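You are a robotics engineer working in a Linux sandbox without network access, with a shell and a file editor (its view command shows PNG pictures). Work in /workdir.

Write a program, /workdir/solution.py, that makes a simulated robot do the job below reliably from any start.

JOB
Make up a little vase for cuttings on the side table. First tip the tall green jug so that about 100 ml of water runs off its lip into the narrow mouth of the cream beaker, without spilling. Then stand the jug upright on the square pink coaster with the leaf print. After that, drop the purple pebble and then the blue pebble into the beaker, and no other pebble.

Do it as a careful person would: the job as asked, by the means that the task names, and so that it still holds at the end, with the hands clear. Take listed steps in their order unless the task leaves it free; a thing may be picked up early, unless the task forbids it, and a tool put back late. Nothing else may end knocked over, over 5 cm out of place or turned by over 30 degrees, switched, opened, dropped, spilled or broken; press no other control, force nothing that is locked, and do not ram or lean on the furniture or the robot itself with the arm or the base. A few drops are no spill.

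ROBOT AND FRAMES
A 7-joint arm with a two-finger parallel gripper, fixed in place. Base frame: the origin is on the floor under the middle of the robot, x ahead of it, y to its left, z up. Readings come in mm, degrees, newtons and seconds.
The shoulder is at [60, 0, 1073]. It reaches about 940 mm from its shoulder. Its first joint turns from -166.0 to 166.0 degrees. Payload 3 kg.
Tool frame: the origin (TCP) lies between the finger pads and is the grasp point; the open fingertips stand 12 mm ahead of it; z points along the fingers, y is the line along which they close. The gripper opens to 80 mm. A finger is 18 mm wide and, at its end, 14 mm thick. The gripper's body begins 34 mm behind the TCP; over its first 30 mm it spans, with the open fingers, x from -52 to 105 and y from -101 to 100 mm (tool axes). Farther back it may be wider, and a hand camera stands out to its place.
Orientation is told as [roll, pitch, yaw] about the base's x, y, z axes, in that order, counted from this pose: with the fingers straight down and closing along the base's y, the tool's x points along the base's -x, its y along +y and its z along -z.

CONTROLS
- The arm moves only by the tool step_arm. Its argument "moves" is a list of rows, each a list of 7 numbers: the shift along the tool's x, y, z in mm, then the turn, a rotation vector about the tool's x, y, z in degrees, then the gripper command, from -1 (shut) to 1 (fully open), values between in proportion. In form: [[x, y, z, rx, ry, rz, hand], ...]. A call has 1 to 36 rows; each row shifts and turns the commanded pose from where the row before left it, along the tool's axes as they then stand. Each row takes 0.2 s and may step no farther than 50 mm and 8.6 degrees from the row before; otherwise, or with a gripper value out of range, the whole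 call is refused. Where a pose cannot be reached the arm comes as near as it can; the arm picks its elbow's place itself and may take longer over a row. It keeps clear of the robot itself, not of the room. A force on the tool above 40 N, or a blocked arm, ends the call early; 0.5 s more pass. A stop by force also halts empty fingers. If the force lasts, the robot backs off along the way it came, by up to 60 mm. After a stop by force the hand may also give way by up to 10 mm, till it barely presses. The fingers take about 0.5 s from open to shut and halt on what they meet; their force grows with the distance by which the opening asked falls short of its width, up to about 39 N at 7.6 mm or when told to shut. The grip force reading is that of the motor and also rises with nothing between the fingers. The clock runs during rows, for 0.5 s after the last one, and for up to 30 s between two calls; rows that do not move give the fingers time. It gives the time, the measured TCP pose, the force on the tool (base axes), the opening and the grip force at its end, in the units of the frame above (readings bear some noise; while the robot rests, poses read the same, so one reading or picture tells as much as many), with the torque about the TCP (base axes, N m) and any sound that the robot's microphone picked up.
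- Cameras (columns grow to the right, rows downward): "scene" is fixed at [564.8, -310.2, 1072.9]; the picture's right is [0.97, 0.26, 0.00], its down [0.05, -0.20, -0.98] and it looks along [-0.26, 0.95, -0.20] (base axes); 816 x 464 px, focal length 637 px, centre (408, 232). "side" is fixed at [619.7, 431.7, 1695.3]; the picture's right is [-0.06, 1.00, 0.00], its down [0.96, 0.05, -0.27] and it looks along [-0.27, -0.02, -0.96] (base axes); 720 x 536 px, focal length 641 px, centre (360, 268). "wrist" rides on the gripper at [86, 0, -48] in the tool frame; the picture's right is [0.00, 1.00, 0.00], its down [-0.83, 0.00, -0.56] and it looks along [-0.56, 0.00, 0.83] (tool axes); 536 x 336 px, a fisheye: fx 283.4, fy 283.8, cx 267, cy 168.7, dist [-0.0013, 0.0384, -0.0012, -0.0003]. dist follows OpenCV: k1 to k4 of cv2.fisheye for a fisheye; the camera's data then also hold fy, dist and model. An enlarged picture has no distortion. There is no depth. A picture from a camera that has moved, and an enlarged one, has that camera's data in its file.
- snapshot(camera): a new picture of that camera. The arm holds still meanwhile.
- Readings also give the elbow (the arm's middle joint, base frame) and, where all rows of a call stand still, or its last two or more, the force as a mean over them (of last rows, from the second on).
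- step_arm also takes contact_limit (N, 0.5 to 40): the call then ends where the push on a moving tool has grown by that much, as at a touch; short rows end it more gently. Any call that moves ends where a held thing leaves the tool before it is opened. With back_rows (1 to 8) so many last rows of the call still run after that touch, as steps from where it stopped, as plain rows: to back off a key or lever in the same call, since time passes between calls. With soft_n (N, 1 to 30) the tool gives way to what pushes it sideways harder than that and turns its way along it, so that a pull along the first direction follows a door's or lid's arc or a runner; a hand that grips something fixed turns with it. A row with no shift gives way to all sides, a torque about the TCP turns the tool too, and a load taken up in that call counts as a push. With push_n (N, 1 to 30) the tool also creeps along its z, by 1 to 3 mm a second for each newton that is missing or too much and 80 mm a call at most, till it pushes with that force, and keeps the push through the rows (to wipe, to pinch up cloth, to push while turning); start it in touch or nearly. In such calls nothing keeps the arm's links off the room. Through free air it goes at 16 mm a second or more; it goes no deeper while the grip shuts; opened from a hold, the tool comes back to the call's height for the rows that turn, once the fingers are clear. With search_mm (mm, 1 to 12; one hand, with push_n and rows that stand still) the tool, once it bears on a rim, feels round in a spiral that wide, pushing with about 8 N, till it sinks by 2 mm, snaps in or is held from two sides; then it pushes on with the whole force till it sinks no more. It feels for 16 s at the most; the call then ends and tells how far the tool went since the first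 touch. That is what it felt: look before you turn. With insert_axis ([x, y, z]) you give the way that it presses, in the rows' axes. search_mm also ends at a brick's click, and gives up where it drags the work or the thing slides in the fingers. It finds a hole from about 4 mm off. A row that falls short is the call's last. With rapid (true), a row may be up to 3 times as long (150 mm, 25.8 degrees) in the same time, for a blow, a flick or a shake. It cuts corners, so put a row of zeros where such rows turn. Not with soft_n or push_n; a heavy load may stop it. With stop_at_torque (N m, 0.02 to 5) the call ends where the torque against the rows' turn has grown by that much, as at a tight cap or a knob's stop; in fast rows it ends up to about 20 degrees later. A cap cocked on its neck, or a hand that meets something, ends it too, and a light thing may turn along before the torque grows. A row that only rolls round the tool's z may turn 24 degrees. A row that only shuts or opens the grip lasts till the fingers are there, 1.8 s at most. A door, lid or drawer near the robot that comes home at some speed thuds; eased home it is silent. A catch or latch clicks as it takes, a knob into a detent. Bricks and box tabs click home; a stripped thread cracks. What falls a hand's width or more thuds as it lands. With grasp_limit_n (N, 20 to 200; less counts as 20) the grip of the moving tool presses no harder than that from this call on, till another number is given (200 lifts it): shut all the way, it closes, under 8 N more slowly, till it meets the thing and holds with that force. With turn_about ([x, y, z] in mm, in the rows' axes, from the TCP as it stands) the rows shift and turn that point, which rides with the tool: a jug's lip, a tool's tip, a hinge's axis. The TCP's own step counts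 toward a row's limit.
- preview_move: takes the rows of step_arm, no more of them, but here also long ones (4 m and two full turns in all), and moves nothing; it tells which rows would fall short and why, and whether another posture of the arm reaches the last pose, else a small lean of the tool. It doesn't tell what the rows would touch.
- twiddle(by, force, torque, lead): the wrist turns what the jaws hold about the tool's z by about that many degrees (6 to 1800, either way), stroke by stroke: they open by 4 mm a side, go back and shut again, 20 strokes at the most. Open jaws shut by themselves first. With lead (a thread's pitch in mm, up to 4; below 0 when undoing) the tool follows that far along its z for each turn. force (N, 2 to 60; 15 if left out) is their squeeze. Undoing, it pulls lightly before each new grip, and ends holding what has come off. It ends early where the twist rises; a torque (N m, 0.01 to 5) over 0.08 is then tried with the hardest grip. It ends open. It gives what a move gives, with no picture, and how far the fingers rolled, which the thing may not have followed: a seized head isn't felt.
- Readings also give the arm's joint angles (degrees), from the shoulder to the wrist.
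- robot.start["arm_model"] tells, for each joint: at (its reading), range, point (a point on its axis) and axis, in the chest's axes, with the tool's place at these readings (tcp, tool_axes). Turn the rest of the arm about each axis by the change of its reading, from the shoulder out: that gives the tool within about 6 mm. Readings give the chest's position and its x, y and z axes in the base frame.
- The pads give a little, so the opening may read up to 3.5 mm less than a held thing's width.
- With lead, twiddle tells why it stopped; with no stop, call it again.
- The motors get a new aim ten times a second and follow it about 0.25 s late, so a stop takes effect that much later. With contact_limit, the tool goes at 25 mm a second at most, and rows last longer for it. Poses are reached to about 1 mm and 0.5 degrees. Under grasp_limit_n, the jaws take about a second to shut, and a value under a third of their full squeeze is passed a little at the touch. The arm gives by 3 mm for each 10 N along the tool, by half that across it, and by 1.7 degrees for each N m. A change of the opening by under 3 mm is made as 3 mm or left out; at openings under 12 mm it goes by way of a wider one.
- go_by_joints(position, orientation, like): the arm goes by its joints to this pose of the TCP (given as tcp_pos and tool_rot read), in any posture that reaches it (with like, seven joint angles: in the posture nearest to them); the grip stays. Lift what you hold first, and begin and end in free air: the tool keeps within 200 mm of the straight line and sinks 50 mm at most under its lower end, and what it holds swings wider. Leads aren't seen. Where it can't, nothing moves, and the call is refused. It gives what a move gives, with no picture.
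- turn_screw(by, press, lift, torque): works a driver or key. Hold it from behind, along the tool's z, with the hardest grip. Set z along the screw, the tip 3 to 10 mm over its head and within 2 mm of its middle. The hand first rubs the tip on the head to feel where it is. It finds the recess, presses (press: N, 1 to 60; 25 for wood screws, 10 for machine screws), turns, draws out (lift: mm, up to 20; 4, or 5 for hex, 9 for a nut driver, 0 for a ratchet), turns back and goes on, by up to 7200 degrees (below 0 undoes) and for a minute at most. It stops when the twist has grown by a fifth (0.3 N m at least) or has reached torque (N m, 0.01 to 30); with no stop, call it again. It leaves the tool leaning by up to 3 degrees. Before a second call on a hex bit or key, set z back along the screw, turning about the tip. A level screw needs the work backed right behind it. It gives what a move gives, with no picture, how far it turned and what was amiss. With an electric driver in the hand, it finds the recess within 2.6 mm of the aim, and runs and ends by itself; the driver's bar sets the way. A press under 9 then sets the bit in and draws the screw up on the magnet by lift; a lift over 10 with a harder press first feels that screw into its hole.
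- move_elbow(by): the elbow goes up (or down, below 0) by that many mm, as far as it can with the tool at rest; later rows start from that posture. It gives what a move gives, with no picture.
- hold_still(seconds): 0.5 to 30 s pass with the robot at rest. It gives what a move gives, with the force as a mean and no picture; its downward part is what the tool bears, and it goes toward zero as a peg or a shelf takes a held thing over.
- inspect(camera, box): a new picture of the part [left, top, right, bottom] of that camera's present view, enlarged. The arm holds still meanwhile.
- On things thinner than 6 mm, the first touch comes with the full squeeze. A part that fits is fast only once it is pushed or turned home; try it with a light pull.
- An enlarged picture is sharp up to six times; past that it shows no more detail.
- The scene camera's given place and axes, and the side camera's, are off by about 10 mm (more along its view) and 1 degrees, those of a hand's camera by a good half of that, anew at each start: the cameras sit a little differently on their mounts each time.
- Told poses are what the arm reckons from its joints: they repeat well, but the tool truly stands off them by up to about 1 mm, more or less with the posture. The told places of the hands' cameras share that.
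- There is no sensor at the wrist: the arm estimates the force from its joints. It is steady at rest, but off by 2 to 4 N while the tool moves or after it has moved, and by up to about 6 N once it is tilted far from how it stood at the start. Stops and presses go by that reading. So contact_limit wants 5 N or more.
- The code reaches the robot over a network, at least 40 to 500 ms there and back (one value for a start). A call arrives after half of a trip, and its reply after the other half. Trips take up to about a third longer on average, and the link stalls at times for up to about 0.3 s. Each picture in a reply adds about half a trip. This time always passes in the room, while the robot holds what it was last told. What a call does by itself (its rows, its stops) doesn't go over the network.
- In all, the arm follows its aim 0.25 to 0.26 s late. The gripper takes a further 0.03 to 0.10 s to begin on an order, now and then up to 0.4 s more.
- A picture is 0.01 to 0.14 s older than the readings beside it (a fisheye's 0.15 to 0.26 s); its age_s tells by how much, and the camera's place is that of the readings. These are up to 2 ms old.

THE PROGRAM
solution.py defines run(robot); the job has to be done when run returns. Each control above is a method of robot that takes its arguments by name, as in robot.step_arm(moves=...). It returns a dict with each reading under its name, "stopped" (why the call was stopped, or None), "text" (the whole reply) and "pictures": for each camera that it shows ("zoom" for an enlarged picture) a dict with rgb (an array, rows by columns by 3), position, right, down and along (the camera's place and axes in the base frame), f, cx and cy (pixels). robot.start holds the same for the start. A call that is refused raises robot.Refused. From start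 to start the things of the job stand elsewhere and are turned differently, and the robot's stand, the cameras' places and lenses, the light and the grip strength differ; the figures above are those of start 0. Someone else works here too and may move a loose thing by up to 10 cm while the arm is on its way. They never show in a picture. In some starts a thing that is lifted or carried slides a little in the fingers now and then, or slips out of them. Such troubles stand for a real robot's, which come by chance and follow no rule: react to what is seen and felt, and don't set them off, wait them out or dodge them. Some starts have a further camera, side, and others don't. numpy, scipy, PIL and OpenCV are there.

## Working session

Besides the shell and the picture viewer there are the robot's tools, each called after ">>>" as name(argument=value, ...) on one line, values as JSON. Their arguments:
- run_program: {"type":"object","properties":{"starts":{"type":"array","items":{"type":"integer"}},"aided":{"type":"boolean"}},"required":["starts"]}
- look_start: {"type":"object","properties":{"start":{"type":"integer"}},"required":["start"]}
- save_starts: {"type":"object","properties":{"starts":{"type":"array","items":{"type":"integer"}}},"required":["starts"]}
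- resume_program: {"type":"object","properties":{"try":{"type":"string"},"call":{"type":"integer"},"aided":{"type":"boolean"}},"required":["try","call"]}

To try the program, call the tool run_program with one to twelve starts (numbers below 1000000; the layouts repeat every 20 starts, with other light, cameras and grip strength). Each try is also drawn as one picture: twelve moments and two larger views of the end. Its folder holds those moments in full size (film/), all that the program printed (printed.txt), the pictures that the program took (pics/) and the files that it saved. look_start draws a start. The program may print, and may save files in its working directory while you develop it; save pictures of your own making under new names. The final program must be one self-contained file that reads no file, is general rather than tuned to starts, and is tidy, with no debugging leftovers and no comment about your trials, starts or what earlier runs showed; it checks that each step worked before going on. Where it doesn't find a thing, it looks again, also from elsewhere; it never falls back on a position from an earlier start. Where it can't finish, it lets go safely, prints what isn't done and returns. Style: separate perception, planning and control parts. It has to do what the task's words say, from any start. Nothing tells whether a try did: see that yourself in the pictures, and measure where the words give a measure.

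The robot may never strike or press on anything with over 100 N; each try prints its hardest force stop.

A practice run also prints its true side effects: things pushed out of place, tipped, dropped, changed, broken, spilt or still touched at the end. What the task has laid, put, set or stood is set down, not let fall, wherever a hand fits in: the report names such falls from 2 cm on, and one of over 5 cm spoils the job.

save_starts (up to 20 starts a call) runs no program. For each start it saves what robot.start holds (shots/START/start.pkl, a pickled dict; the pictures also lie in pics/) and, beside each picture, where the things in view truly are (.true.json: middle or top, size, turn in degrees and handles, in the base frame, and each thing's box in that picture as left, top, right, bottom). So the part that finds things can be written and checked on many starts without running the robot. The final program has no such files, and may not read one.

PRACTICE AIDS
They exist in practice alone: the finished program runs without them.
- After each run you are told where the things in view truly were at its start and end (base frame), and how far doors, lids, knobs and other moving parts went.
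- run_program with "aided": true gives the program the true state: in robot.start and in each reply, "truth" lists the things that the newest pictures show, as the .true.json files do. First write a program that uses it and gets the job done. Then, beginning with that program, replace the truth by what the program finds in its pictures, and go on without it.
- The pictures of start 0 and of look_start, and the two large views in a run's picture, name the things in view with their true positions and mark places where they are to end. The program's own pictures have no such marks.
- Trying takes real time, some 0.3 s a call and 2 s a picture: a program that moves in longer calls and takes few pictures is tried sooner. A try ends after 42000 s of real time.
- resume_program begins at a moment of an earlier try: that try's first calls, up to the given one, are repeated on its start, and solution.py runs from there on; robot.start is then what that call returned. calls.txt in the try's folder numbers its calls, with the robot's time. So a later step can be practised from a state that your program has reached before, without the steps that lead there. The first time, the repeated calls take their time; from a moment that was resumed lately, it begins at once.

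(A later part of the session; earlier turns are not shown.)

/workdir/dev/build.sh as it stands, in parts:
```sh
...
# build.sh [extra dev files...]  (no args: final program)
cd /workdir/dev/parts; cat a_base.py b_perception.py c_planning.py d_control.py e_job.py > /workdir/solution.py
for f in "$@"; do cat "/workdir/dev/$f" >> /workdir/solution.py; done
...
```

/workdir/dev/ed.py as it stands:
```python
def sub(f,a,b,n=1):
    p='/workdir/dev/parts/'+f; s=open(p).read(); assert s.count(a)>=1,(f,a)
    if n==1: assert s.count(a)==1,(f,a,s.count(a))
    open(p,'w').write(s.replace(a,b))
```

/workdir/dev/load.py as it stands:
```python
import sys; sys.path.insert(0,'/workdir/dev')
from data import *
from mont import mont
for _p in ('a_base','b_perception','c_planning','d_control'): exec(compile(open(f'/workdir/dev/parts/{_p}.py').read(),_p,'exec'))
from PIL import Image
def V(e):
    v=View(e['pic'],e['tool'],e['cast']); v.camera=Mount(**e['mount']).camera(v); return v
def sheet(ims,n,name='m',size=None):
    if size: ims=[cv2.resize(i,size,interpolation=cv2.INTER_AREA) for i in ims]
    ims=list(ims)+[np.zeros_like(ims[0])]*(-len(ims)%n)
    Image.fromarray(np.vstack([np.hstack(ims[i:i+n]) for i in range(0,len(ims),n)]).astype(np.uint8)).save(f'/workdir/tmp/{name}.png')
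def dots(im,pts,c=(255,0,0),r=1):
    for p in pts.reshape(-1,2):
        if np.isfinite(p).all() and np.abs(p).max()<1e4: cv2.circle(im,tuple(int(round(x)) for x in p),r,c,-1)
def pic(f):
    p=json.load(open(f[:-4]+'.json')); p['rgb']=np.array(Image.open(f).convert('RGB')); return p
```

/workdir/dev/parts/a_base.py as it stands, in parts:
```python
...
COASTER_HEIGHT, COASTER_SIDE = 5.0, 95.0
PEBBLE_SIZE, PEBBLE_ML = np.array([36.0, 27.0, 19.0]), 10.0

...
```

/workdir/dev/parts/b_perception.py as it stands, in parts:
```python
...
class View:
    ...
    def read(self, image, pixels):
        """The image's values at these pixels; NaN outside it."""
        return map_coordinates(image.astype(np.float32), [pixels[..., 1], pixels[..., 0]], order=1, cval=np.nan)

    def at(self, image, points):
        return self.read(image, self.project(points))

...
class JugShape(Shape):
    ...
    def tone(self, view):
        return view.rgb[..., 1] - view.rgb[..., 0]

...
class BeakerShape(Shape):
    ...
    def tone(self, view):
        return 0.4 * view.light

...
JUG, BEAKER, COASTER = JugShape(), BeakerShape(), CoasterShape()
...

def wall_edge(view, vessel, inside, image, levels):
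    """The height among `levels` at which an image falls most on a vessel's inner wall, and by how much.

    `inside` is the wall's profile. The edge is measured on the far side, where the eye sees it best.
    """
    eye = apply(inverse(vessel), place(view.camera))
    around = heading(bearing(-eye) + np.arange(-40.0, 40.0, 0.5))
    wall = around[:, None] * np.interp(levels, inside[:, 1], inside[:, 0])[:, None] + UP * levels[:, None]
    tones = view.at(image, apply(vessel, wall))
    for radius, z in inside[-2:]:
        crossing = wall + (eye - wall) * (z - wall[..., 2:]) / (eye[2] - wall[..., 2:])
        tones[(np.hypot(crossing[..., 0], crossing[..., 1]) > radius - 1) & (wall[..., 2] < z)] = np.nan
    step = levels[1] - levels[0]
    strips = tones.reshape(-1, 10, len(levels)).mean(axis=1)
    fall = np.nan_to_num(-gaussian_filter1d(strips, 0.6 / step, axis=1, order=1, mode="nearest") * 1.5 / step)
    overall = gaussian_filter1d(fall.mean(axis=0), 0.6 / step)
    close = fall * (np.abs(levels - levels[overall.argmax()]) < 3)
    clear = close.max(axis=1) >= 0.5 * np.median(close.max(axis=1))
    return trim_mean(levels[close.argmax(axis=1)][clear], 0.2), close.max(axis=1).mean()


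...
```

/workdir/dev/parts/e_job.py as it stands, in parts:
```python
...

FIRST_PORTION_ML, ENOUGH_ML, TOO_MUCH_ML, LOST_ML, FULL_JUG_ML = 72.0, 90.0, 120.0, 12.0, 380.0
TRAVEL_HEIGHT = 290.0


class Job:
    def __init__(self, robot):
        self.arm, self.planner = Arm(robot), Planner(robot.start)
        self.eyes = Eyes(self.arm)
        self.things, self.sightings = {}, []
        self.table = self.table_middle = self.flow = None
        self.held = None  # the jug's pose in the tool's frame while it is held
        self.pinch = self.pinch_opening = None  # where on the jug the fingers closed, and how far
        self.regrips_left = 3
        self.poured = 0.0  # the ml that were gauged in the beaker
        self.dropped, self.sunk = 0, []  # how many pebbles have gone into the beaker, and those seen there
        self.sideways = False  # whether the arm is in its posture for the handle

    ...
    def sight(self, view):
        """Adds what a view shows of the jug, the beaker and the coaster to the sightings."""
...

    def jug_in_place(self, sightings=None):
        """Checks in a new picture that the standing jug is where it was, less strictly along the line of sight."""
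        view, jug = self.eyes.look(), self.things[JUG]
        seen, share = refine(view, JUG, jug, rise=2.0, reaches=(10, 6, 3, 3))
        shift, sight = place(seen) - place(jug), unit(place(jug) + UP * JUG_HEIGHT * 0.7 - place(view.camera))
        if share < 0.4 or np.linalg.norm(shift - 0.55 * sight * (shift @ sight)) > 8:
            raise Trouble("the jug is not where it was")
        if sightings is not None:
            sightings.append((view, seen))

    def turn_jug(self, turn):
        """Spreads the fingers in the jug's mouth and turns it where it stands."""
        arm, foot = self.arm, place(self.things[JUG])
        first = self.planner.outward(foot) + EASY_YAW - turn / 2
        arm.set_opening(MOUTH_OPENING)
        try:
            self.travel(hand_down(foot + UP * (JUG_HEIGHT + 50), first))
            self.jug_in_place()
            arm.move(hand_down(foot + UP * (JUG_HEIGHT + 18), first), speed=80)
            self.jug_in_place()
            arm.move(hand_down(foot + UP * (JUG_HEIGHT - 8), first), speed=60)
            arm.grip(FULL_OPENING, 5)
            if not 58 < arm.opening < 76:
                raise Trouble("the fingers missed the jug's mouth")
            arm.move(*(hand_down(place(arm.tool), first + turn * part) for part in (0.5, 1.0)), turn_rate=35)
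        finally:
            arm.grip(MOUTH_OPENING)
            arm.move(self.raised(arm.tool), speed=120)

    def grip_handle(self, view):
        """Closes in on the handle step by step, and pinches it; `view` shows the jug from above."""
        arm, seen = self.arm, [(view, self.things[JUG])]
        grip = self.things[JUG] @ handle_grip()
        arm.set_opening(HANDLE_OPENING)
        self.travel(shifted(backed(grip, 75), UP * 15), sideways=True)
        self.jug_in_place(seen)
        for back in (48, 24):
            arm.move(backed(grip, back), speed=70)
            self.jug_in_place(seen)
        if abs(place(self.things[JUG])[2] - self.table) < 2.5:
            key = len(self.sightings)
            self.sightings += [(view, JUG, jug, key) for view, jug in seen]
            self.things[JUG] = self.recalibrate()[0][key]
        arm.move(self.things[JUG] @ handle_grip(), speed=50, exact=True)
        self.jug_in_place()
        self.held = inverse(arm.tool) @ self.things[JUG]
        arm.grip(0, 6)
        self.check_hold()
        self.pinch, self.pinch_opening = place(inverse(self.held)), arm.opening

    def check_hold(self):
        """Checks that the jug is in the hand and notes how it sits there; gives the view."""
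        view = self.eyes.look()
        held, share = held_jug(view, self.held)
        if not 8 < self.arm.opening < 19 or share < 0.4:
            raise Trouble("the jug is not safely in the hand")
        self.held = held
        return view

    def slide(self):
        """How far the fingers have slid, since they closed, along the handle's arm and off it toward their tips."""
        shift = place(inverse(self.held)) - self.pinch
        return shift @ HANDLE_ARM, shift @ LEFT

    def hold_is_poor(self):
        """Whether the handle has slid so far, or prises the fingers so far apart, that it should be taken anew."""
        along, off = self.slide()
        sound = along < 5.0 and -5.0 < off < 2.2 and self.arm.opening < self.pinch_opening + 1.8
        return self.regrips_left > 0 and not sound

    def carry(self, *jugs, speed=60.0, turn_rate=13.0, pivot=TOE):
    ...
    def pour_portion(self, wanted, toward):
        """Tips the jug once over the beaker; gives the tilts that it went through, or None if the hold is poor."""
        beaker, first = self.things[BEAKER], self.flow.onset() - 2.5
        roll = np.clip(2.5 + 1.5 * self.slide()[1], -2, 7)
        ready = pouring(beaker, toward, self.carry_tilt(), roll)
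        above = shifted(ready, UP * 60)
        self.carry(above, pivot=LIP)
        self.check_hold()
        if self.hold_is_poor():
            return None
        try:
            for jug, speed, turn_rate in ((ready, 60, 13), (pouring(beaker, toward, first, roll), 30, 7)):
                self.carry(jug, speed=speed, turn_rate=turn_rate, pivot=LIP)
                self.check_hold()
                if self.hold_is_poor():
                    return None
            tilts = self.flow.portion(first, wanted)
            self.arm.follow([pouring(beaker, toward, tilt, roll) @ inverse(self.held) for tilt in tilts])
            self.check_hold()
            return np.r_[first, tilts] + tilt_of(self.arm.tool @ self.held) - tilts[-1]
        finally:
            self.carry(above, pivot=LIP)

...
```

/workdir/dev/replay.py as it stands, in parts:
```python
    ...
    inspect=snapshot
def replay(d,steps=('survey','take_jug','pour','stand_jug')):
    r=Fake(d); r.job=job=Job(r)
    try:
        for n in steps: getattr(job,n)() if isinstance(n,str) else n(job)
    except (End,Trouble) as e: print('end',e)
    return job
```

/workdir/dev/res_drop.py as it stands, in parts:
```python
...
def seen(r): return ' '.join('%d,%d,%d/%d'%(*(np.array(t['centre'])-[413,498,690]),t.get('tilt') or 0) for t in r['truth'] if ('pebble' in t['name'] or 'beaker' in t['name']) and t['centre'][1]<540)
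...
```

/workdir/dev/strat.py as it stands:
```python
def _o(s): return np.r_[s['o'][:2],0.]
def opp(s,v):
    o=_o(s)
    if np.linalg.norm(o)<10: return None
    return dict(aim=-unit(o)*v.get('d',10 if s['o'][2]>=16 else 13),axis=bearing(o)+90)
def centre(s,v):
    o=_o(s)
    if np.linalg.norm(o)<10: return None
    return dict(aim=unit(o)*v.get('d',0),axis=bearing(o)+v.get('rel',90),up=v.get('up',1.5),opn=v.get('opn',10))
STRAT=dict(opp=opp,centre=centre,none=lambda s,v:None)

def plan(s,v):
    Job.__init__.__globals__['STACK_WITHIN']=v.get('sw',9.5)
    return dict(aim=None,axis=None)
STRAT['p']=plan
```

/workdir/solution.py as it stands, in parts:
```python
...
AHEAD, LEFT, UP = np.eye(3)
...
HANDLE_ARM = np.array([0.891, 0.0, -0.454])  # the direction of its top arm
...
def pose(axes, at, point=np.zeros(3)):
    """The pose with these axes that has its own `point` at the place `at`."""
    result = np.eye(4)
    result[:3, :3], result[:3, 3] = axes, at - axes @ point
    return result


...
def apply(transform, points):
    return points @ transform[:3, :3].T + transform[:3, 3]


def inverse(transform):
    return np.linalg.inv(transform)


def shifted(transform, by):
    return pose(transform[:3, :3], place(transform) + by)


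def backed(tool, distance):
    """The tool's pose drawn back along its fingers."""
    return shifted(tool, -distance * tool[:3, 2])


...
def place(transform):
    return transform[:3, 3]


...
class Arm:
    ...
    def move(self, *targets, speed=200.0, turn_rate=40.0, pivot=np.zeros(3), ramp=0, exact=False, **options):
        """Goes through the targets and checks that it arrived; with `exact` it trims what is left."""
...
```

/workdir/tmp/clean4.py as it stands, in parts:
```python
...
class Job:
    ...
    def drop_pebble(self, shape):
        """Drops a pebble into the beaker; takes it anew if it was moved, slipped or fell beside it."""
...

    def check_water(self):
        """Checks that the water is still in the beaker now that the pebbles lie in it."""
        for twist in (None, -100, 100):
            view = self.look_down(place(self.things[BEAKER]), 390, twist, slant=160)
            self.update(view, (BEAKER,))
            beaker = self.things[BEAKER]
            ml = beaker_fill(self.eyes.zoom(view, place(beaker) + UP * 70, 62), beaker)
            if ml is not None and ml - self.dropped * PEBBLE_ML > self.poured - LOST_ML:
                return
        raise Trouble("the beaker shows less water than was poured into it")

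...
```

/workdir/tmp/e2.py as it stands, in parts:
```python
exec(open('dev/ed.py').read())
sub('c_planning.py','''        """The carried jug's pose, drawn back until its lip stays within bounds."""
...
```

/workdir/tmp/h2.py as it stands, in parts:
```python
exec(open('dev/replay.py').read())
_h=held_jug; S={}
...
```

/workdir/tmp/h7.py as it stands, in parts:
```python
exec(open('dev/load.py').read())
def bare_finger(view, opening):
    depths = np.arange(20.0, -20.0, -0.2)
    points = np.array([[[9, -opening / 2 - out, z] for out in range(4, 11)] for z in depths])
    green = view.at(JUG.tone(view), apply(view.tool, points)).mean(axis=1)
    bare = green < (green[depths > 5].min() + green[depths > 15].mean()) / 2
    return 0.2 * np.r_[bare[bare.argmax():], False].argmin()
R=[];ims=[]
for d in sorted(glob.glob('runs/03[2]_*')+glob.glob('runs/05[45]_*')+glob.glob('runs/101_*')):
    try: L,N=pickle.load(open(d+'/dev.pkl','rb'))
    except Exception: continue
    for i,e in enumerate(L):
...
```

```bash
cd /workdir; cat dev/res9.py; for d in $(ls -d runs/1[0-4][0-9]_* | awk -F'[/_]' '$2>=105 && $2<=141'); do echo "$d: $(tr '\n' ' ' < $d/printed.txt | cut -c1-330)"; done
```

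```text
# dev: two drops by the truth; first one perhaps tilted on purpose
import json
k=slot('rslot'); var=eval(open('/workdir/dev/resvar.txt').read())[k]
job=Job(robot); arm=job.arm; P=job.planner; job.table=690.
TT=lambda n,tr:[t for t in tr if n in t['name']]
def std(t): return standing(np.array([*t['centre'][:2],690.]),t['yaw'])
def truth(): return robot.snapshot(camera='wrist')['truth']
tr=truth()
j=TT('jug',tr)[0]; jug=standing(np.array([*j['centre'][:2],695.])-26.5*heading(j['yaw']+90.),j['yaw']+90.)
job.things={JUG:jug,BEAKER:std(TT('beaker',tr)[0])}
def near(shape,tr): return min(TT('pebble',tr),key=lambda t:gap(t['centre'],place(job.things[shape])))
job.things[PURPLE]=standing(np.array([365.,447,690]),32.); job.things[BLUE]=standing(np.array([324.,585,690]),119.)
if var.get('v'): print({s.name:place(t).round().tolist() for s,t in job.things.items()})
P.bound([place(t) for t in job.things.values()],60); job.table_middle=job.middle()
def inside(tr):
    b=TT('beaker',tr)[0]; job.things[BEAKER]=std(b); c=np.array([*b['centre'][:2],690.])
    return [dict(n='',ft=t['foot_top_z'],o=(np.array(t['centre'])-c).round(1).tolist(),tilt=t.get('tilt') or 0,yaw=t['yaw'],size=t['size']) for t in TT('pebble',tr) if gap(t['centre'],c)<36]
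def short(st): return ' '.join('%s(%g,%g,%g)t%d y%d'%(s['n'],*s['o'],s['tilt'],s['yaw']%180) for s in st)
def pick(shape,turn=0):
    p=job.things[shape]; posts=job.posts(shape); arm.set_opening(50)
    g=P.pebble_grip(p if not turn else standing(place(p),yaw_of(p)+turn),posts)
    job.travel(backed(g,90)); t=near(shape,truth())
    sh=place(std(t))-place(p); g=shifted(g,sh); job.things[shape]=std(t)
    arm.move(backed(g,25)); arm.move(g,speed=40,exact=True); arm.grip(0,5); arm.move(backed(g,45),speed=90)
    return g
def drop(shape,g,aim,axis,roll=0,pitch=0,up=1.5,opn=10):
    p=job.things[shape]; b=place(job.things[BEAKER]); posts=job.posts(shape,BEAKER)
    def at(y): return pose(spin(UP*y)@spin(np.array([roll,pitch,0.])),b+np.r_[aim[:2],BEAKER_HEIGHT+up+9.5],UP*9.5)@inverse(p)@g
    ys=[axis,axis+180] if axis is not None else [yaw_of(p)+P.outward(b)-P.outward(place(p))+d for d in (0,30,-30,60,-60,90,-90)]
    if aim is None:
        d=P.pebble_drop(b,job.sunk,g,p,posts); q=d@inverse(g)@p; aim=place(q)-b; axis=yaw_of(q)
    else: d=max(map(at,ys),key=lambda d:min(15,P.room(d,690,posts))-100*(abs(P.twist(d))>150))
    arm.move(*P.crossing(arm.tool,shifted(d,UP*38),690,posts),speed=120); arm.move(shifted(d,UP*max(0,1.5-up)),speed=60,exact=True)
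    if up<0: arm.move(d,speed=20,exact=True)
    job.eyes.look()
    w=arm.opening; f=arm.readings['force']; t0=time.time(); arm.grip(arm.opening+opn); t1=time.time(); job.eyes.look()
    view=job.look_down(b,420); t2=time.time(); bk=locate(view,BEAKER,b,40); z=job.eyes.zoom(view,place(bk)+UP*70,50); job.sunk=[(o-[-0.7,1.0,0],w_,y_) for o,w_,y_ in sunk_pebbles(z,place(bk))]
    st=inside(LOG[-2]['truth']); del job.things[shape]
    return dict(seen=[(o[:2].round(1).tolist(),w_,y_) for o,w_,y_ in job.sunk],state=st,wall=(round(t1-t0),round(t2-t1)),w=w,aim=np.round(aim[:2],1).tolist(),axis=axis,moved=(place(job.things[BEAKER])-b)[:2].round(1).tolist(),f=f)
exec(open('/workdir/dev/strat.py').read())
def level():
    if not var.get('lv'): return
    out=[]
    for tw in (None,-100,100):
        view=job.look_down(place(job.things[BEAKER]),390,tw,slant=160); bk=locate(view,BEAKER,place(job.things[BEAKER]),40)
        out.append(beaker_fill(job.eyes.zoom(view,place(bk)+UP*70,62),bk))
    print('ml',[x and round(x) for x in out],end=' ')
level()
g=pick(PURPLE)
r1=drop(PURPLE,g,np.array(var.get('a1',(0,0)),float),var.get('y1'),var.get('roll',0),var.get('pitch',0),var.get('up1',1.5),var.get('opn1',10))
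s=(r1['state'] or [None])[0]; r2=None
plan=STRAT[var['s']](s,var)
if plan is not None:
    g=pick(BLUE,var.get('turn',0)); r2=drop(BLUE,g,**plan)
level()
print(short(r1['state']),r1['seen'],r1['wall'],*(('| aim',r2['aim'],round(r2['axis'] or 0)%180,short(r2['state']),r2['wall']) if r2 else ()))
open('/workdir/tmp/res9.jsonl','a').write(json.dumps(dict(var=var,r1=r1,r2=r2,cwd=os.getcwd()))+'\n')
pickle.dump([e for e in LOG],open('dev.pkl','wb'))
runs/108_start614: {'green jug': [697.0, 592.0, 695.0], 'cream beaker': [455.0, 583.0, 690.0], 'purple pebble': [365.0, 447.0, 690.0], 'blue pebble': [324.0, 585.0, 690.0]} {'s': 'opp', 'roll': 20, 'up1': 6, 'v': 1} (0,9,13)t168 y13 (5, 12) 
runs/109_start614: {'s': 'opp', 'a1': (0, 13), 'y1': 0} (10,13,18)t134 y87 (5, 12) | aim [-6.1, -7.9] 142 (10,16,20)t109 y112 (-8,-5,13)t0 y143 (4, 9) [0.0, 0.0] 
runs/110_start614: {'s': 'opp', 'a1': (12, 0), 'y1': 90, 'roll': 25, 'up1': 6} (-11,5,17)t65 y59 (8, 28) | aim [9.1, -4.1] 66 (-12,6,16)t83 y67 (10,-3,13)t0 y59 (5, 10) [0.0, 0.0] 
runs/111_start614: {'s': 'opp', 'a1': (0, -12), 'y1': 0, 'roll': 25, 'up1': 6} (0,-10,13)t0 y5 (7, 21) | aim [-0.0, 13.0] 0 (-2,-12,13)t0 y5 (-3,13,16)t83 y174 (4, 10) [0.0, 0.0] 
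runs/112_start614: {'s': 'opp', 'a1': (-6, 0), 'y1': 90, 'roll': 30, 'up1': 8} (7,-1,13)t0 y73 (44, 23) 
runs/113_start614: {'s': 'opp', 'a1': (0, 0), 'y1': 45, 'pitch': 15, 'up1': 6} (4,8,13)t0 y173 (5, 14) 
runs/114_start614: {'s': 'opp', 'a1': (0, -5), 'y1': 0, 'roll': 35, 'up1': 8} (1,-6,13)t0 y9 (5, 19) 
runs/115_start614: (9,17,20)t107 y172 [([8.0, 16.2], 24, 170)] (5, 11) | aim [-5.0, -10.0] 144 (9,17,20)t108 y172 (-7,-8,13)t0 y146 (4, 8) 
runs/116_start614: (-2,12,13)t0 y28 [([-3.5, 10.2], 27, 20)] (6, 9) | aim [6.5, -11.5] 28 (-3,12,13)t0 y23 (4,-13,17)t18 y24 (4, 9) 
runs/117_start614: (10,-6,13)t168 y43 [([9.5, -4.8], 27, 40)] (5, 9) | aim [-11.0, 7.5] 57 (10,-10,13)t168 y59 (-12,5,14)t4 y62 (3, 10) 
runs/118_start614: (6,7,13)t0 y172 [([3.5, 6.7], 27, 170)] (4, 9) | aim [3.5, 6.7] 144 (8,6,13)t0 y170 (-14,-8,17)t74 y117 (4, 9) 
runs/119_start614: (-5,13,17)t144 y142 [([-4.5, 11.2], 27, 140)] (6, 11) | aim [-1.5, -13.0] 173 (0,13,16)t151 y171 (-1,-13,14)t1 y167 (4, 9) 
runs/120_start614: (2,-3,13)t0 y19 [([2.5, -2.8], 27, 20)] (4, 10) | aim [2.5, -2.8] 43 (4,-6,13)t0 y26 (-7,14,18)t66 y24 (4, 9) 
runs/121_start614: (-4,11,13)t0 y32 [([-6.0, 9.2], 27, 30), ([9.5, 17.7], 20, 150)] (6, 9) | aim [6.5, -11.5] 28 (-4,11,13)t0 y31 (6,-13,18)t23 y14 (5, 8) 
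runs/122_start614: (11,-6,18)t81 y109 [([9.0, -6.8], 20, 110)] (5, 11) | aim [-13.0, 1.5] 86 (15,-1,18)t81 y84 (-11,6,16)t123 y127 (45, 130) 
runs/123_start614: (12,-1,13)t0 y103 [([10.5, -0.8], 27, 100)] (5, 14) | aim [-13.0, -2.0] 101 (13,1,14)t6 y93 (-13,-5,17)t17 y93 (4, 12) 
runs/124_start614: (8,-1,13)t0 y153 [([5.5, -0.8], 27, 150)] (4, 13) | aim [5.5, -0.8] 86 (9,0,13)t0 y151 (-19,-1,23)t126 y87 (4, 12) 
runs/125_start614: (-3,9,17)t82 y141 [([-4.0, 8.2], 20, 140)] (4, 11) | aim [-2.0, -13.0] 173 (2,16,16)t122 y170 (-8,-11,16)t26 y141 (5, 10) 
runs/126_start614: (-10,3,13)t0 y83 [([-11.0, 3.2], 27, 80)] (5, 13) | aim [12.5, -4.0] 72 (-12,2,14)t0 y76 (13,-4,16)t15 y78 (3, 12) 
runs/127_start614: (-9,-5,13)t0 y117 [([-11.0, -4.8], 27, 120)] (3, 12) | aim [12.0, 5.5] 115 (-10,-7,14)t0 y118 (12,5,19)t34 y81 (36, 15) 
runs/128_start614: (-2,-3,13)t0 y66 [([-2.5, -1.8], 27, 70)] (4, 13) | aim [-2.5, -1.8] 115 (-1,-5,13)t0 y64 (-7,18,30)t78 y172 (3, 11) 
runs/129_start614: (10,-8,13)t0 y65 [([8.5, -7.8], 27, 60)] (4, 14) | aim [-11.0, 7.5] 57 (10,-8,14)t4 y53 (-12,6,18)t21 y54 (4, 12) 
runs/130_start614: (6,17,21)t81 y167 [([3.5, 15.2], 20, 170)] (4, 13) | aim [-4.0, -11.0] 144 (5,16,21)t81 y166 (-5,-11,13)t0 y146 (4, 11) 
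runs/131_start614: (-2,17,21)t96 y62 [([-1.3, 17.0], 20, 60)] (4, 13) | aim [8.5, -10.0] 43 (-2,17,21)t96 y62 (8,-9,13)t0 y42 (4, 13) 
runs/132_start614: (-3,19,21)t112 y84 [([0.2, 18.5], 24, 20)] (5, 17) | aim [0.0, -11.0] 173 (-3,19,21)t112 y84 (-2,-10,13)t0 y175 (4, 14) 
runs/133_start614: (12,-1,13)t0 y103 [([11.7, -0.5], 27, 100)] (5, 16) | aim [11.7, -0.5] 86 (12,-2,13)t0 y104 (-16,3,16)t83 y80 (6, 15) 
runs/134_start614: (-14,-2,17)t74 y68 [([-12.8, -2.5], 24, 70)] (5, 18) | aim [13.0, -1.5] 86 (-14,-2,16)t83 y99 (11,0,13)t0 y94 (5, 17) 
runs/135_start614: (8,-15,16)t107 y30 [([7.7, -15.0], 24, 30)] (6, 14) | aim [-5.5, 10.5] 43 (8,-15,16)t107 y30 (-3,8,13)t0 y48 (5, 15) 
runs/136_start614: (-5,9,13)t0 y29 [([-5.8, 8.0], 27, 30), ([10.7, 18.0], 20, 150)] (6, 15) | aim [-5.8, 8.0] 43 (-5,9,13)t0 y30 (-14,11,31)t13 y37 (5, 16) 
runs/137_start614: (-4,-8,17)t82 y174 [([-3.3, -6.0], 20, 170)] (4, 16) | aim [4.0, 12.5] 159 (0,-17,16)t121 y175 (9,9,13)t168 y152 (6, 13) 
runs/138_start614: (8,-2,13)t0 y122 [([7.7, -1.5], 27, 120)] (6, 16) | aim [7.7, -1.5] 86 (10,-3,13)t0 y122 (-16,5,17)t75 y69 (5, 15) 
runs/139_start614: ml [106, 105, 105] ml [125, 127, 127] (8,1,13)t0 y119 [([8.7, 1.5], 27, 120)] (7, 15) | aim [8.7, 1.5] 101 (10,1,13)t0 y117 (-14,8,20)t60 y61 (5, 14) 
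runs/140_start614: ml [106, 105, 105] ml [125, 127, 127] (5,17,19)t130 y75 [([2.2, 16.0], 27, 140)] (6, 16) | aim [-4.0, -12.5] 159 (5,16,19)t131 y74 (-5,-11,13)t0 y153 (4, 14) 
runs/141_start614: ml [105, 105, 105] ml [127, 127, 126] (-3,3,13)t168 y56 [([-2.3, 1.5], 27, 60)] (7, 15) | aim [-2.3, 1.5] 57 (-8,7,13)t168 y48 (15,-7,16)t122 y67 (5, 17) 
```

```bash
cd /workdir; cat dev/ed.py; cat > tmp/e1.py <<'E'
exec(open('dev/ed.py').read())
sub('b_perception.py','''def wall_edge(view, vessel''','''def bare_finger(view, opening):
    """How many mm of the finger in the handle's loop show beyond the handle's lower arm."""
    depths = np.arange(20.0, -20.0, -0.2)
    points = np.array([[[9, -opening / 2 - out, z] for out in range(4, 11)] for z in depths])
    green = view.at(JUG.tone(view), apply(view.tool, points)).mean(axis=1)
    bare = green < (green[depths > 5].min() + green[depths > 15].mean()) / 2
    return 0.2 * np.r_[bare[bare.argmax():], False].argmin()


def wall_edge(view, vessel''')
sub('e_job.py','''TRAVEL_HEIGHT = 290.0
''','''GOOD_BITE, LEAST_BITE = 17.0, 12.0  # mm of the finger that reach past the jug's handle
TRAVEL_HEIGHT = 290.0
''')
sub('e_job.py','''        self.held = None  # the jug's pose in the tool's frame while it is held
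''','''        self.held = self.bite = None  # the held jug's pose in the tool's frame, and the finger's reach past its handle
''')
sub('e_job.py','''    def jug_in_place(self, sightings=None):
        """Checks in a new picture that the standing jug is where it was, less strictly along the line of sight."""
''','''    def jug_in_place(self):
        """Checks that the standing jug is where it was, less strictly along the line of sight; gives view and pose."""
''')
sub('e_job.py','''        if sightings is not None:
            sightings.append((view, seen))
''','''        return view, seen
''')
sub('e_job.py','''        self.jug_in_place(seen)
        for back in (48, 24):
            arm.move(backed(grip, back), speed=70)
            self.jug_in_place(seen)
''','''        seen.append(self.jug_in_place())
        for back in (48, 24):
            arm.move(backed(grip, back), speed=70)
            seen.append(self.jug_in_place())
''')
sub('e_job.py','''        self.jug_in_place()
        self.held = inverse(arm.tool) @ self.things[JUG]
''','''        short = GOOD_BITE - bare_finger(self.jug_in_place()[0], arm.opening)
        if 0.8 < abs(short) < 5:
            arm.move(shifted(arm.tool, -0.8 * short * self.things[JUG][:3, 1]), speed=10)
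        self.held = inverse(arm.tool) @ self.things[JUG]
''')
sub('e_job.py','''        self.held = held
        return view

    def slide(self):
        """How far the fingers have slid, since they closed, along the handle's arm and off it toward their tips."""
        shift = place(inverse(self.held)) - self.pinch
        return shift @ HANDLE_ARM, shift @ LEFT

''','''        self.held, self.bite = held, bare_finger(view, self.arm.opening)
        return view

''')
sub('e_job.py','''        along, off = self.slide()
        sound = along < 5.0 and -5.0 < off < 2.2 and self.arm.opening < self.pinch_opening + 1.8
        return self.regrips_left > 0 and not sound
''','''        slide = place(inverse(self.held)) - self.pinch
        in_place = slide @ HANDLE_ARM < 5.0 and -5.0 < slide @ LEFT < 2.2 and self.bite > LEAST_BITE
        return self.regrips_left > 0 and not (in_place and self.arm.opening < self.pinch_opening + 1.8)
''')
sub('e_job.py','''np.clip(2.5 + 1.5 * self.slide()[1], -2, 7)''','''np.clip(2 + GOOD_BITE - self.bite, 0, 7)''')
E
python3 tmp/e1.py && dev/build.sh && python3 tmp/lint.py; awk 'length>120' solution.py; cat dev/dry.py; cat dev/weak.py; cat dev/build.sh
```

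```text
def sub(f,a,b,n=1):
    p='/workdir/dev/parts/'+f; s=open(p).read(); assert s.count(a)>=1,(f,a)
    if n==1: assert s.count(a)==1,(f,a,s.count(a))
    open(p,'w').write(s.replace(a,b))
1720 /workdir/solution.py
undefined set()
once ['GREY']
def _dry(self):
    ml,toward=self.gauge_beaker(); ready=pouring(self.things[BEAKER],toward,74)
    self.carry(shifted(ready, UP * 75), ready, speed=90, pivot=LIP); self.check_hold(); self.eyes.scene(); self.carry(shifted(ready, UP * 75), speed=80, pivot=LIP)
Job.pour=_dry
# dev: weak grip on the jug; some slots dump the beaker instead of the pebbles
import os
def slot(name):
    for k in range(99):
        try: os.mkdir('/workdir/tmp/%s%d'%(name,k)); return k
        except FileExistsError: pass
WEAK=True
_grip=Arm.grip
def _g(self,opening,rows=4,**o):
    if opening==0 and JOB.sideways and WEAK: return _grip(self,0,9,grasp_limit_n=20)
    if opening==0: o['grasp_limit_n']=200
    return _grip(self,opening,rows,**o)
Arm.grip=_g
def dump(job):
    arm=job.arm; b=place(job.things[BEAKER]); out=job.planner.outward(b); P=job.planner
    v=job.look_down(b,300); job.eyes.zoom(v,b+UP*50,60)
    arm.set_opening(30); best=None
    at=np.r_[P.within_reach(b,540)[:2],job.table+400]
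    for yaw in out+np.arange(120,331,30):
        t=hand_down(b+UP*74+heading(yaw+90)*34.3,yaw)
        if P.room(t,job.table,jug_posts(job.things[JUG]),30)<5: continue
        for sg in (1,-1):
            q=P.posture(t,False)[0]; ps=[pose(t[:3,:3]@spin(AHEAD*sg*a),at) for a in range(0,121,10)]; m=99
            for p in ps: q,r=P.arm.solve(p,q); m=min(m,r)
            if best is None or m>best[0]: best=(m,t,ps)
    m,t,ps=best
    job.travel(shifted(t,UP*40)); arm.move(t,speed=50); arm.grip(0,6); arm.move(shifted(t,UP*290),ps[0],speed=120)
    with suppress(Trouble): arm.move(*ps[1:])
    arm.rest(2.0); print('DUMPED',round(m),arm.opening,[t.get('tilt') for t in arm.robot.snapshot(camera='wrist')['truth'] if 'beaker' in t['name']])
    job.table=None; raise Trouble('dev end')
_dp=Job.drop_pebble
def _drop(s,shape):
    if shape is PURPLE and slot('slot')%4==0: dump(s)
    _dp(s,shape)
Job.drop_pebble=_drop
_run2=run
def run(robot):
    if robot.start['time_s']<1: return _run2(robot)
    exec(open('/workdir/dev/res.py').read(),dict(globals(),robot=robot))
#!/bin/bash
# build.sh [extra dev files...]  (no args: final program)
cd /workdir/dev/parts; cat a_base.py b_perception.py c_planning.py d_control.py e_job.py > /workdir/solution.py
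for f in "$@"; do cat "/workdir/dev/$f" >> /workdir/solution.py; done
python3 -m py_compile /workdir/solution.py && wc -l /workdir/solution.py
```

```bash
cd /workdir; cat > tmp/r1.py <<'E'
exec(open('dev/replay.py').read())
_bf=beaker_fill
def beaker_fill(v,b):
    r=_bf(v,b); print('ml',r and round(r),end=' '); return r
for s in sys.argv[1:]:
    print(s,end=': ')
    j=replay('runs/'+s,('survey','take_jug','pour','stand_jug',lambda j:j.drop_pebble(PURPLE),lambda j:j.drop_pebble(BLUE),'check_water')); print(j.bite,flush=True)
E
time python3 tmp/r1.py 156_start720 156_start717 156_start712 2>&1 | tail -20
```

```text
156_start720: ml 0.0 ml 45 The jug has slid in the fingers; taking it anew.
end 
8.6
156_start717: ml 0.0 ml 59 ml 101 The beaker holds about 101 ml.
ml 117 15.0
156_start712: ml 0.0 ml 78 ml 101 The beaker holds about 101 ml.
ml 128 14.0
real	0m21.610s
user	0m21.359s
sys	0m0.227s
```

```bash
cd /workdir; (python3 tmp/r1.py $(cd runs; ls -d 156_* | grep -v -e 720 -e 717 -e 712) > tmp/o1.txt 2>&1 &  python3 tmp/r1.py $(cd runs; ls -d 152_*) > tmp/o2.txt 2>&1; wait); cat tmp/o1.txt tmp/o2.txt | tr '\n' ' ' | sed 's/15[26]_start/\n/g; s/The beaker holds about//g' | cut -c1-200
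```

```text
713: ml 0.0 ml 90 ml 108  108 ml. ml 132 15.4 
714: ml 0.0 ml 67 ml 101  101 ml. Trouble with the purple pebble: the purple pebble is not where it was. OUT OF STEP runs/
714/pics/200_wrist.png end  16.0 
715: ml 0.0 ml 63 ml 100  100 ml. ml 127 8.0 
716: ml 0.0 ml 71 ml 95  95 ml. Trouble with the blue pebble: the blue pebble is not where it was. ml 121 12.600000000000001 
718: ml 0.0 ml 79 ml 93  93 ml. ml 118 17.400000000000002 
719: ml 0.0 ml 23 ml 104  104 ml. ml 129 19.400000000000002 
721: ml 0.0 ml 68 ml 104  104 ml. ml 130 14.200000000000001 
722: ml 0.0 ml 79 ml 99  99 ml. ml 125 14.8 
723: ml 0.0 ml 70 ml 100  100 ml. ml 127 14.4 
1002: ml 0.0 ml 57 ml 101  101 ml. ml 128 16.6 
1050: ml 0.0 ml 67 ml 96  96 ml. ml 123 14.4 
1059: ml 0.0 ml 74 ml 92  92 ml. Trouble with the purple pebble: the purple pebble is not where it was. ml 123 15.600000000000001 
1065: ml 0.0 ml 79 The jug has slid in the fingers; taking it anew. ml 79 The jug has slid in the fingers; taking it anew. OUT OF STEP runs/
1065/pics/167_zoom.png end  17.400000000000002 
1071: ml 0.0 ml 87 ml 103  103 ml. ml 128 17.6 
1072: ml 0.0 ml 65 ml 104  104 ml. ml 129 19.200000000000003 
1088: ml 0.0 ml 75 ml 93  93 ml. Trouble with the blue pebble: the blue pebble is not where it was. ml 119 15.200000000000001 
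1100: ml 0.0 ml 54 ml 103  103 ml. ml 130 16.400000000000002 
1103: ml 0.0 ml 58 ml 104  104 ml. Trouble with the purple pebble: the purple pebble is not where it was. ml 129 17.0 
1104: ml 0.0 ml 86 ml 99  99 ml. ml 126 13.600000000000001 
1116: ml 0.0 ml 85 ml 106  106 ml. ml 132 14.0 
704: ml 0.0 ml 79 ml 100  100 ml. ml 127 14.8 
```

```bash
cd /workdir; cat > tmp/e1.py <<'E'
exec(open('dev/ed.py').read())
sub('a_base.py','np.array([36.0, 27.0, 19.0]), 10.0','np.array([36.0, 27.0, 19.0]), 12.5')
sub('e_job.py','72.0, 90.0, 120.0, 12.0, 380.0','72.0, 90.0, 120.0, 6.0, 380.0')
E
python3 tmp/e1.py && dev/build.sh && python3 tmp/lint.py; awk 'length>120' solution.py; cp solution.py tmp/clean5.py
```

```text
1720 /workdir/solution.py
undefined set()
once ['GREY']
```

>>> run_program(starts=[724,725,726,727,728,729,730,731,732,733,734,735])

```text
start 724: the program ran to its end; ended at 269 s after 187 calls; force stops 0; side effects: none; picture: runs/158_start724/film.png
truly, at the start (base frame, mm): enamel jug middle [468.0, 284.0, 805.0], turned -41.0 degrees; stoneware beaker middle [413.0, 498.0, 732.0], turned -135.0 degrees; printed coaster middle [595.0, 468.0, 692.0], turned 24.0 degrees; polished pebble middle [393.0, 406.0, 699.0], turned 7.0 degrees; polished pebble middle [266.0, 361.0, 699.0], turned 39.0 degrees
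truly, at the end (base frame, mm): enamel jug middle [586.0, 444.0, 810.0], turned 160.0 degrees; stoneware beaker middle [413.0, 498.0, 732.0], turned -135.0 degrees; printed coaster middle [595.0, 468.0, 692.0], turned 24.0 degrees; polished pebble middle [407.0, 497.0, 703.0], turned 47.0 degrees; polished pebble middle [395.0, 491.0, 720.0], turned 101.0 degrees; polished pebble middle [438.0, 580.0, 699.0], turned -135.0 degrees; side table middle [467.0, 424.0, 347.0], turned -135.0 degrees
The beaker holds about 96 ml.
The job is done.

start 725: the program ran to its end; ended at 274 s after 165 calls; force stops 0; side effects: none; picture: runs/158_start725/film.png
truly, at the start (base frame, mm): enamel jug middle [461.0, 220.0, 805.0], turned 135.0 degrees; stoneware beaker middle [358.0, 421.0, 732.0], turned -144.0 degrees; printed coaster middle [597.0, 334.0, 692.0], turned 132.0 degrees; polished pebble middle [417.0, 359.0, 699.0], turned -55.0 degrees; polished pebble middle [276.0, 284.0, 699.0], turned 47.0 degrees
truly, at the end (base frame, mm): enamel jug middle [584.0, 311.0, 810.0], turned 151.0 degrees; stoneware beaker middle [358.0, 421.0, 732.0], turned -144.0 degrees; printed coaster middle [597.0, 334.0, 692.0], turned 132.0 degrees; polished pebble middle [368.0, 436.0, 706.0], turned -30.0 degrees; polished pebble middle [354.0, 412.0, 703.0], turned -30.0 degrees; polished pebble middle [409.0, 479.0, 699.0], turned -135.0 degrees
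The beaker holds about 101 ml.
The job is done.

start 726: the program ran to its end; ended at 249 s after 178 calls; force stops 0; side effects: none; picture: runs/158_start726/film.png
truly, at the start (base frame, mm): enamel jug middle [526.0, 425.0, 805.0], turned -47.0 degrees; stoneware beaker middle [344.0, 610.0, 732.0], turned -142.0 degrees; printed coaster middle [594.0, 675.0, 692.0], turned -6.0 degrees; polished pebble middle [462.0, 540.0, 699.0], turned 3.0 degrees; polished pebble middle [385.0, 529.0, 699.0], turned 81.0 degrees
truly, at the end (base frame, mm): enamel jug middle [583.0, 651.0, 810.0], turned 156.0 degrees; stoneware beaker middle [344.0, 610.0, 732.0], turned -142.0 degrees; printed coaster middle [594.0, 675.0, 692.0], turned -6.0 degrees; polished pebble middle [336.0, 624.0, 706.0], turned 26.0 degrees; polished pebble middle [349.0, 599.0, 703.0], turned 37.0 degrees; polished pebble middle [469.0, 719.0, 699.0], turned -135.0 degrees
The beaker holds about 99 ml.
The job is done.

start 727: the program ran to its end; ended at 487 s after 276 calls; force stops 0; side effects: none; picture: runs/158_start727/film.png
truly, at the start (base frame, mm): enamel jug middle [469.0, 195.0, 805.0], turned -52.0 degrees; stoneware beaker middle [322.0, 418.0, 732.0], turned 36.0 degrees; printed coaster middle [537.0, 401.0, 692.0], turned -101.0 degrees; polished pebble middle [276.0, 241.0, 699.0], turned 160.0 degrees; polished pebble middle [325.0, 291.0, 699.0], turned -14.0 degrees; polished pebble middle [393.0, 463.0, 699.0], turned -135.0 degrees
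truly, at the end (base frame, mm): enamel jug middle [467.0, 377.0, 809.0], turned 164.0 degrees; stoneware beaker middle [322.0, 418.0, 732.0], turned 36.0 degrees; printed coaster middle [537.0, 402.0, 692.0], turned -101.0 degrees; polished pebble middle [276.0, 241.0, 699.0], turned 160.0 degrees; polished pebble middle [325.0, 291.0, 699.0], turned -14.0 degrees; polished pebble middle [393.0, 463.0, 699.0], turned -135.0 degrees
The jug has slid in the fingers; taking it anew.
The jug has slid in the fingers; taking it anew.
The jug has slid in the fingers; taking it anew.
The beaker holds about 100 ml.
Stopped: the green jug is not to be seen. Not done: stand the jug on the coaster; drop the purple pebble into the beaker; drop the blue pebble into the beaker; keep the water in the beaker.

start 728: the program ran to its end; ended at 279 s after 183 calls; force stops 0; side effects: none; picture: runs/158_start728/film.png
truly, at the start (base frame, mm): enamel jug middle [644.0, 404.0, 805.0], turned 135.0 degrees; stoneware beaker middle [475.0, 543.0, 732.0], turned -115.0 degrees; printed coaster middle [739.0, 534.0, 692.0], turned 142.0 degrees; polished pebble middle [577.0, 478.0, 699.0], turned -65.0 degrees; polished pebble middle [484.0, 400.0, 699.0], turned -2.0 degrees
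truly, at the end (base frame, mm): enamel jug middle [723.0, 513.0, 810.0], turned 142.0 degrees; stoneware beaker middle [475.0, 543.0, 732.0], turned -115.0 degrees; printed coaster middle [739.0, 534.0, 692.0], turned 142.0 degrees; polished pebble middle [475.0, 547.0, 703.0], turned -59.0 degrees; polished pebble middle [487.0, 551.0, 719.0], turned -6.0 degrees; polished pebble middle [593.0, 663.0, 699.0], turned -135.0 degrees; side table middle [621.0, 508.0, 347.0], turned -135.0 degrees
The beaker holds about 107 ml.
Trouble with the blue pebble: the blue pebble is not where it was.
The job is done.

start 729: the program ran to its end; ended at 250 s after 169 calls; force stops 0; side effects: none; picture: runs/158_start729/film.png
truly, at the start (base frame, mm): enamel jug middle [594.0, 282.0, 805.0], turned 135.0 degrees; stoneware beaker middle [471.0, 505.0, 732.0], turned -134.0 degrees; printed coaster middle [667.0, 480.0, 692.0], turned 153.0 degrees; polished pebble middle [503.0, 341.0, 699.0], turned -124.0 degrees; polished pebble middle [378.0, 388.0, 699.0], turned 22.0 degrees
truly, at the end (base frame, mm): enamel jug middle [657.0, 455.0, 810.0], turned 158.0 degrees; stoneware beaker middle [471.0, 505.0, 732.0], turned -134.0 degrees; printed coaster middle [667.0, 480.0, 692.0], turned 153.0 degrees; polished pebble middle [488.0, 505.0, 706.0], turned -88.0 degrees; polished pebble middle [459.0, 506.0, 703.0], turned 86.0 degrees; polished pebble middle [542.0, 542.0, 699.0], turned -135.0 degrees
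The beaker holds about 97 ml.
The job is done.

start 730: the program ran to its end; ended at 238 s after 165 calls; force stops 0; side effects: none; picture: runs/158_start730/film.png
truly, at the start (base frame, mm): enamel jug middle [495.0, 254.0, 805.0], turned 135.0 degrees; stoneware beaker middle [366.0, 310.0, 732.0], turned -39.0 degrees; printed coaster middle [665.0, 375.0, 692.0], turned -6.0 degrees; polished pebble middle [419.0, 148.0, 699.0], turned -76.0 degrees; polished pebble middle [246.0, 327.0, 699.0], turned -93.0 degrees
truly, at the end (base frame, mm): enamel jug middle [645.0, 357.0, 810.0], turned 133.0 degrees; stoneware beaker middle [366.0, 310.0, 732.0], turned -39.0 degrees; printed coaster middle [665.0, 375.0, 692.0], turned -6.0 degrees; polished pebble middle [358.0, 298.0, 706.0], turned 3.0 degrees; polished pebble middle [369.0, 323.0, 707.0], turned -15.0 degrees; polished pebble middle [443.0, 513.0, 699.0], turned -135.0 degrees; side table middle [471.0, 358.0, 347.0], turned -135.0 degrees
The beaker holds about 101 ml.
The job is done.

start 731: the program ran to its end; ended at 379 s after 238 calls; force stops 0; side effects: none; picture: runs/158_start731/film.png
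truly, at the start (base frame, mm): enamel jug middle [511.0, 386.0, 805.0], turned -131.0 degrees; stoneware beaker middle [399.0, 522.0, 732.0], turned -167.0 degrees; printed coaster middle [618.0, 570.0, 692.0], turned -70.0 degrees; polished pebble middle [478.0, 580.0, 699.0], turned -137.0 degrees; polished pebble middle [310.0, 435.0, 699.0], turned 71.0 degrees
truly, at the end (base frame, mm): enamel jug middle [610.0, 545.0, 810.0], turned 164.0 degrees; stoneware beaker middle [399.0, 522.0, 732.0], turned -167.0 degrees; printed coaster middle [618.0, 570.0, 692.0], turned -70.0 degrees; polished pebble middle [398.0, 524.0, 703.0], turned -130.0 degrees; polished pebble middle [386.0, 535.0, 719.0], turned 32.0 degrees; polished pebble middle [450.0, 663.0, 699.0], turned -135.0 degrees; side table middle [479.0, 507.0, 347.0], turned -135.0 degrees
truly, parts that move: radiator valve turns from 0 (shut) to 270 (open) degrees: 0 at the start, 0 to 0 on the way, 0 at the end
The jug has slid in the fingers; taking it anew.
The beaker holds about 104 ml.
The job is done.

start 732: the program ran to its end; ended at 266 s after 165 calls; force stops 0; side effects: none; picture: runs/158_start732/film.png
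truly, at the start (base frame, mm): enamel jug middle [625.0, 455.0, 805.0], turned 135.0 degrees; stoneware beaker middle [415.0, 571.0, 732.0], turned -165.0 degrees; printed coaster middle [701.0, 600.0, 692.0], turned 51.0 degrees; polished pebble middle [520.0, 658.0, 699.0], turned 49.0 degrees; polished pebble middle [555.0, 548.0, 699.0], turned 15.0 degrees
truly, at the end (base frame, mm): enamel jug middle [689.0, 578.0, 810.0], turned 146.0 degrees; stoneware beaker middle [415.0, 571.0, 732.0], turned -165.0 degrees; printed coaster middle [701.0, 600.0, 692.0], turned 51.0 degrees; polished pebble middle [407.0, 568.0, 703.0], turned 56.0 degrees; polished pebble middle [430.0, 577.0, 708.0], turned 109.0 degrees; polished pebble middle [573.0, 714.0, 699.0], turned -135.0 degrees; side table middle [601.0, 559.0, 347.0], turned -135.0 degrees
The beaker holds about 110 ml.
The job is done.

start 733: the program ran to its end; ended at 288 s after 187 calls; force stops 0; side effects: none; picture: runs/158_start733/film.png
truly, at the start (base frame, mm): enamel jug middle [674.0, 271.0, 805.0], turned -39.0 degrees; stoneware beaker middle [496.0, 408.0, 732.0], turned -67.0 degrees; printed coaster middle [731.0, 529.0, 692.0], turned 141.0 degrees; polished pebble middle [530.0, 289.0, 699.0], turned -83.0 degrees; polished pebble middle [595.0, 396.0, 699.0], turned -140.0 degrees
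truly, at the end (base frame, mm): enamel jug middle [713.0, 507.0, 810.0], turned 142.0 degrees; stoneware beaker middle [496.0, 408.0, 732.0], turned -67.0 degrees; printed coaster middle [731.0, 529.0, 692.0], turned 141.0 degrees; polished pebble middle [502.0, 419.0, 704.0], turned -33.0 degrees; polished pebble middle [485.0, 399.0, 705.0], turned -45.0 degrees; polished pebble middle [616.0, 572.0, 699.0], turned -135.0 degrees; side table middle [644.0, 417.0, 347.0], turned -135.0 degrees
The beaker holds about 108 ml.
The job is done.

start 734: the program ran to its end; ended at 278 s after 187 calls; force stops 0; side effects: spilled 99 ml or g; something was spilt; picture: runs/158_start734/film.png
truly, at the start (base frame, mm): enamel jug middle [532.0, 436.0, 805.0], turned -45.0 degrees; stoneware beaker middle [455.0, 583.0, 732.0], turned -3.0 degrees; printed coaster middle [698.0, 593.0, 692.0], turned -133.0 degrees; polished pebble middle [365.0, 447.0, 699.0], turned 32.0 degrees; polished pebble middle [324.0, 585.0, 699.0], turned 119.0 degrees
truly, at the end (base frame, mm): enamel jug middle [683.0, 570.0, 810.0], turned 147.0 degrees; stoneware beaker middle [455.0, 583.0, 732.0], turned -3.0 degrees; printed coaster middle [698.0, 593.0, 692.0], turned -133.0 degrees; polished pebble middle [472.0, 584.0, 708.0], turned 151.0 degrees; polished pebble middle [443.0, 577.0, 705.0], turned 113.0 degrees; polished pebble middle [477.0, 711.0, 699.0], turned -135.0 degrees; side table middle [505.0, 556.0, 347.0], turned -135.0 degrees
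The beaker holds about 100 ml.
Stopped: the beaker shows less water than was poured into it. Not done: keep the water in the beaker.

start 735: the program ran to its end; ended at 76 s after 60 calls; force stops 0; side effects: none; picture: runs/158_start735/film.png
truly, at the start (base frame, mm): enamel jug middle [509.0, 268.0, 805.0], turned 135.0 degrees; stoneware beaker middle [445.0, 385.0, 732.0], turned 125.0 degrees; printed coaster middle [656.0, 365.0, 692.0], turned -130.0 degrees; polished pebble middle [354.0, 344.0, 699.0], turned -15.0 degrees; polished pebble middle [301.0, 402.0, 699.0], turned -56.0 degrees
truly, at the end (base frame, mm): enamel jug middle [492.0, 253.0, 805.0], turned 169.0 degrees; stoneware beaker middle [446.0, 389.0, 732.0], turned 131.0 degrees; printed coaster middle [656.0, 365.0, 692.0], turned -130.0 degrees; polished pebble middle [354.0, 344.0, 699.0], turned -15.0 degrees; polished pebble middle [301.0, 402.0, 699.0], turned -56.0 degrees; side table middle [485.0, 372.0, 347.0], turned -135.0 degrees; polished pebble middle [457.0, 527.0, 699.0], turned -135.0 degrees
Stopped: the jug is not safely in the hand. Not done: take the jug; pour about 100 ml into the beaker; stand the jug on the coaster; drop the purple pebble into the beaker; drop the blue pebble into the beaker; keep the water in the beaker.
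```

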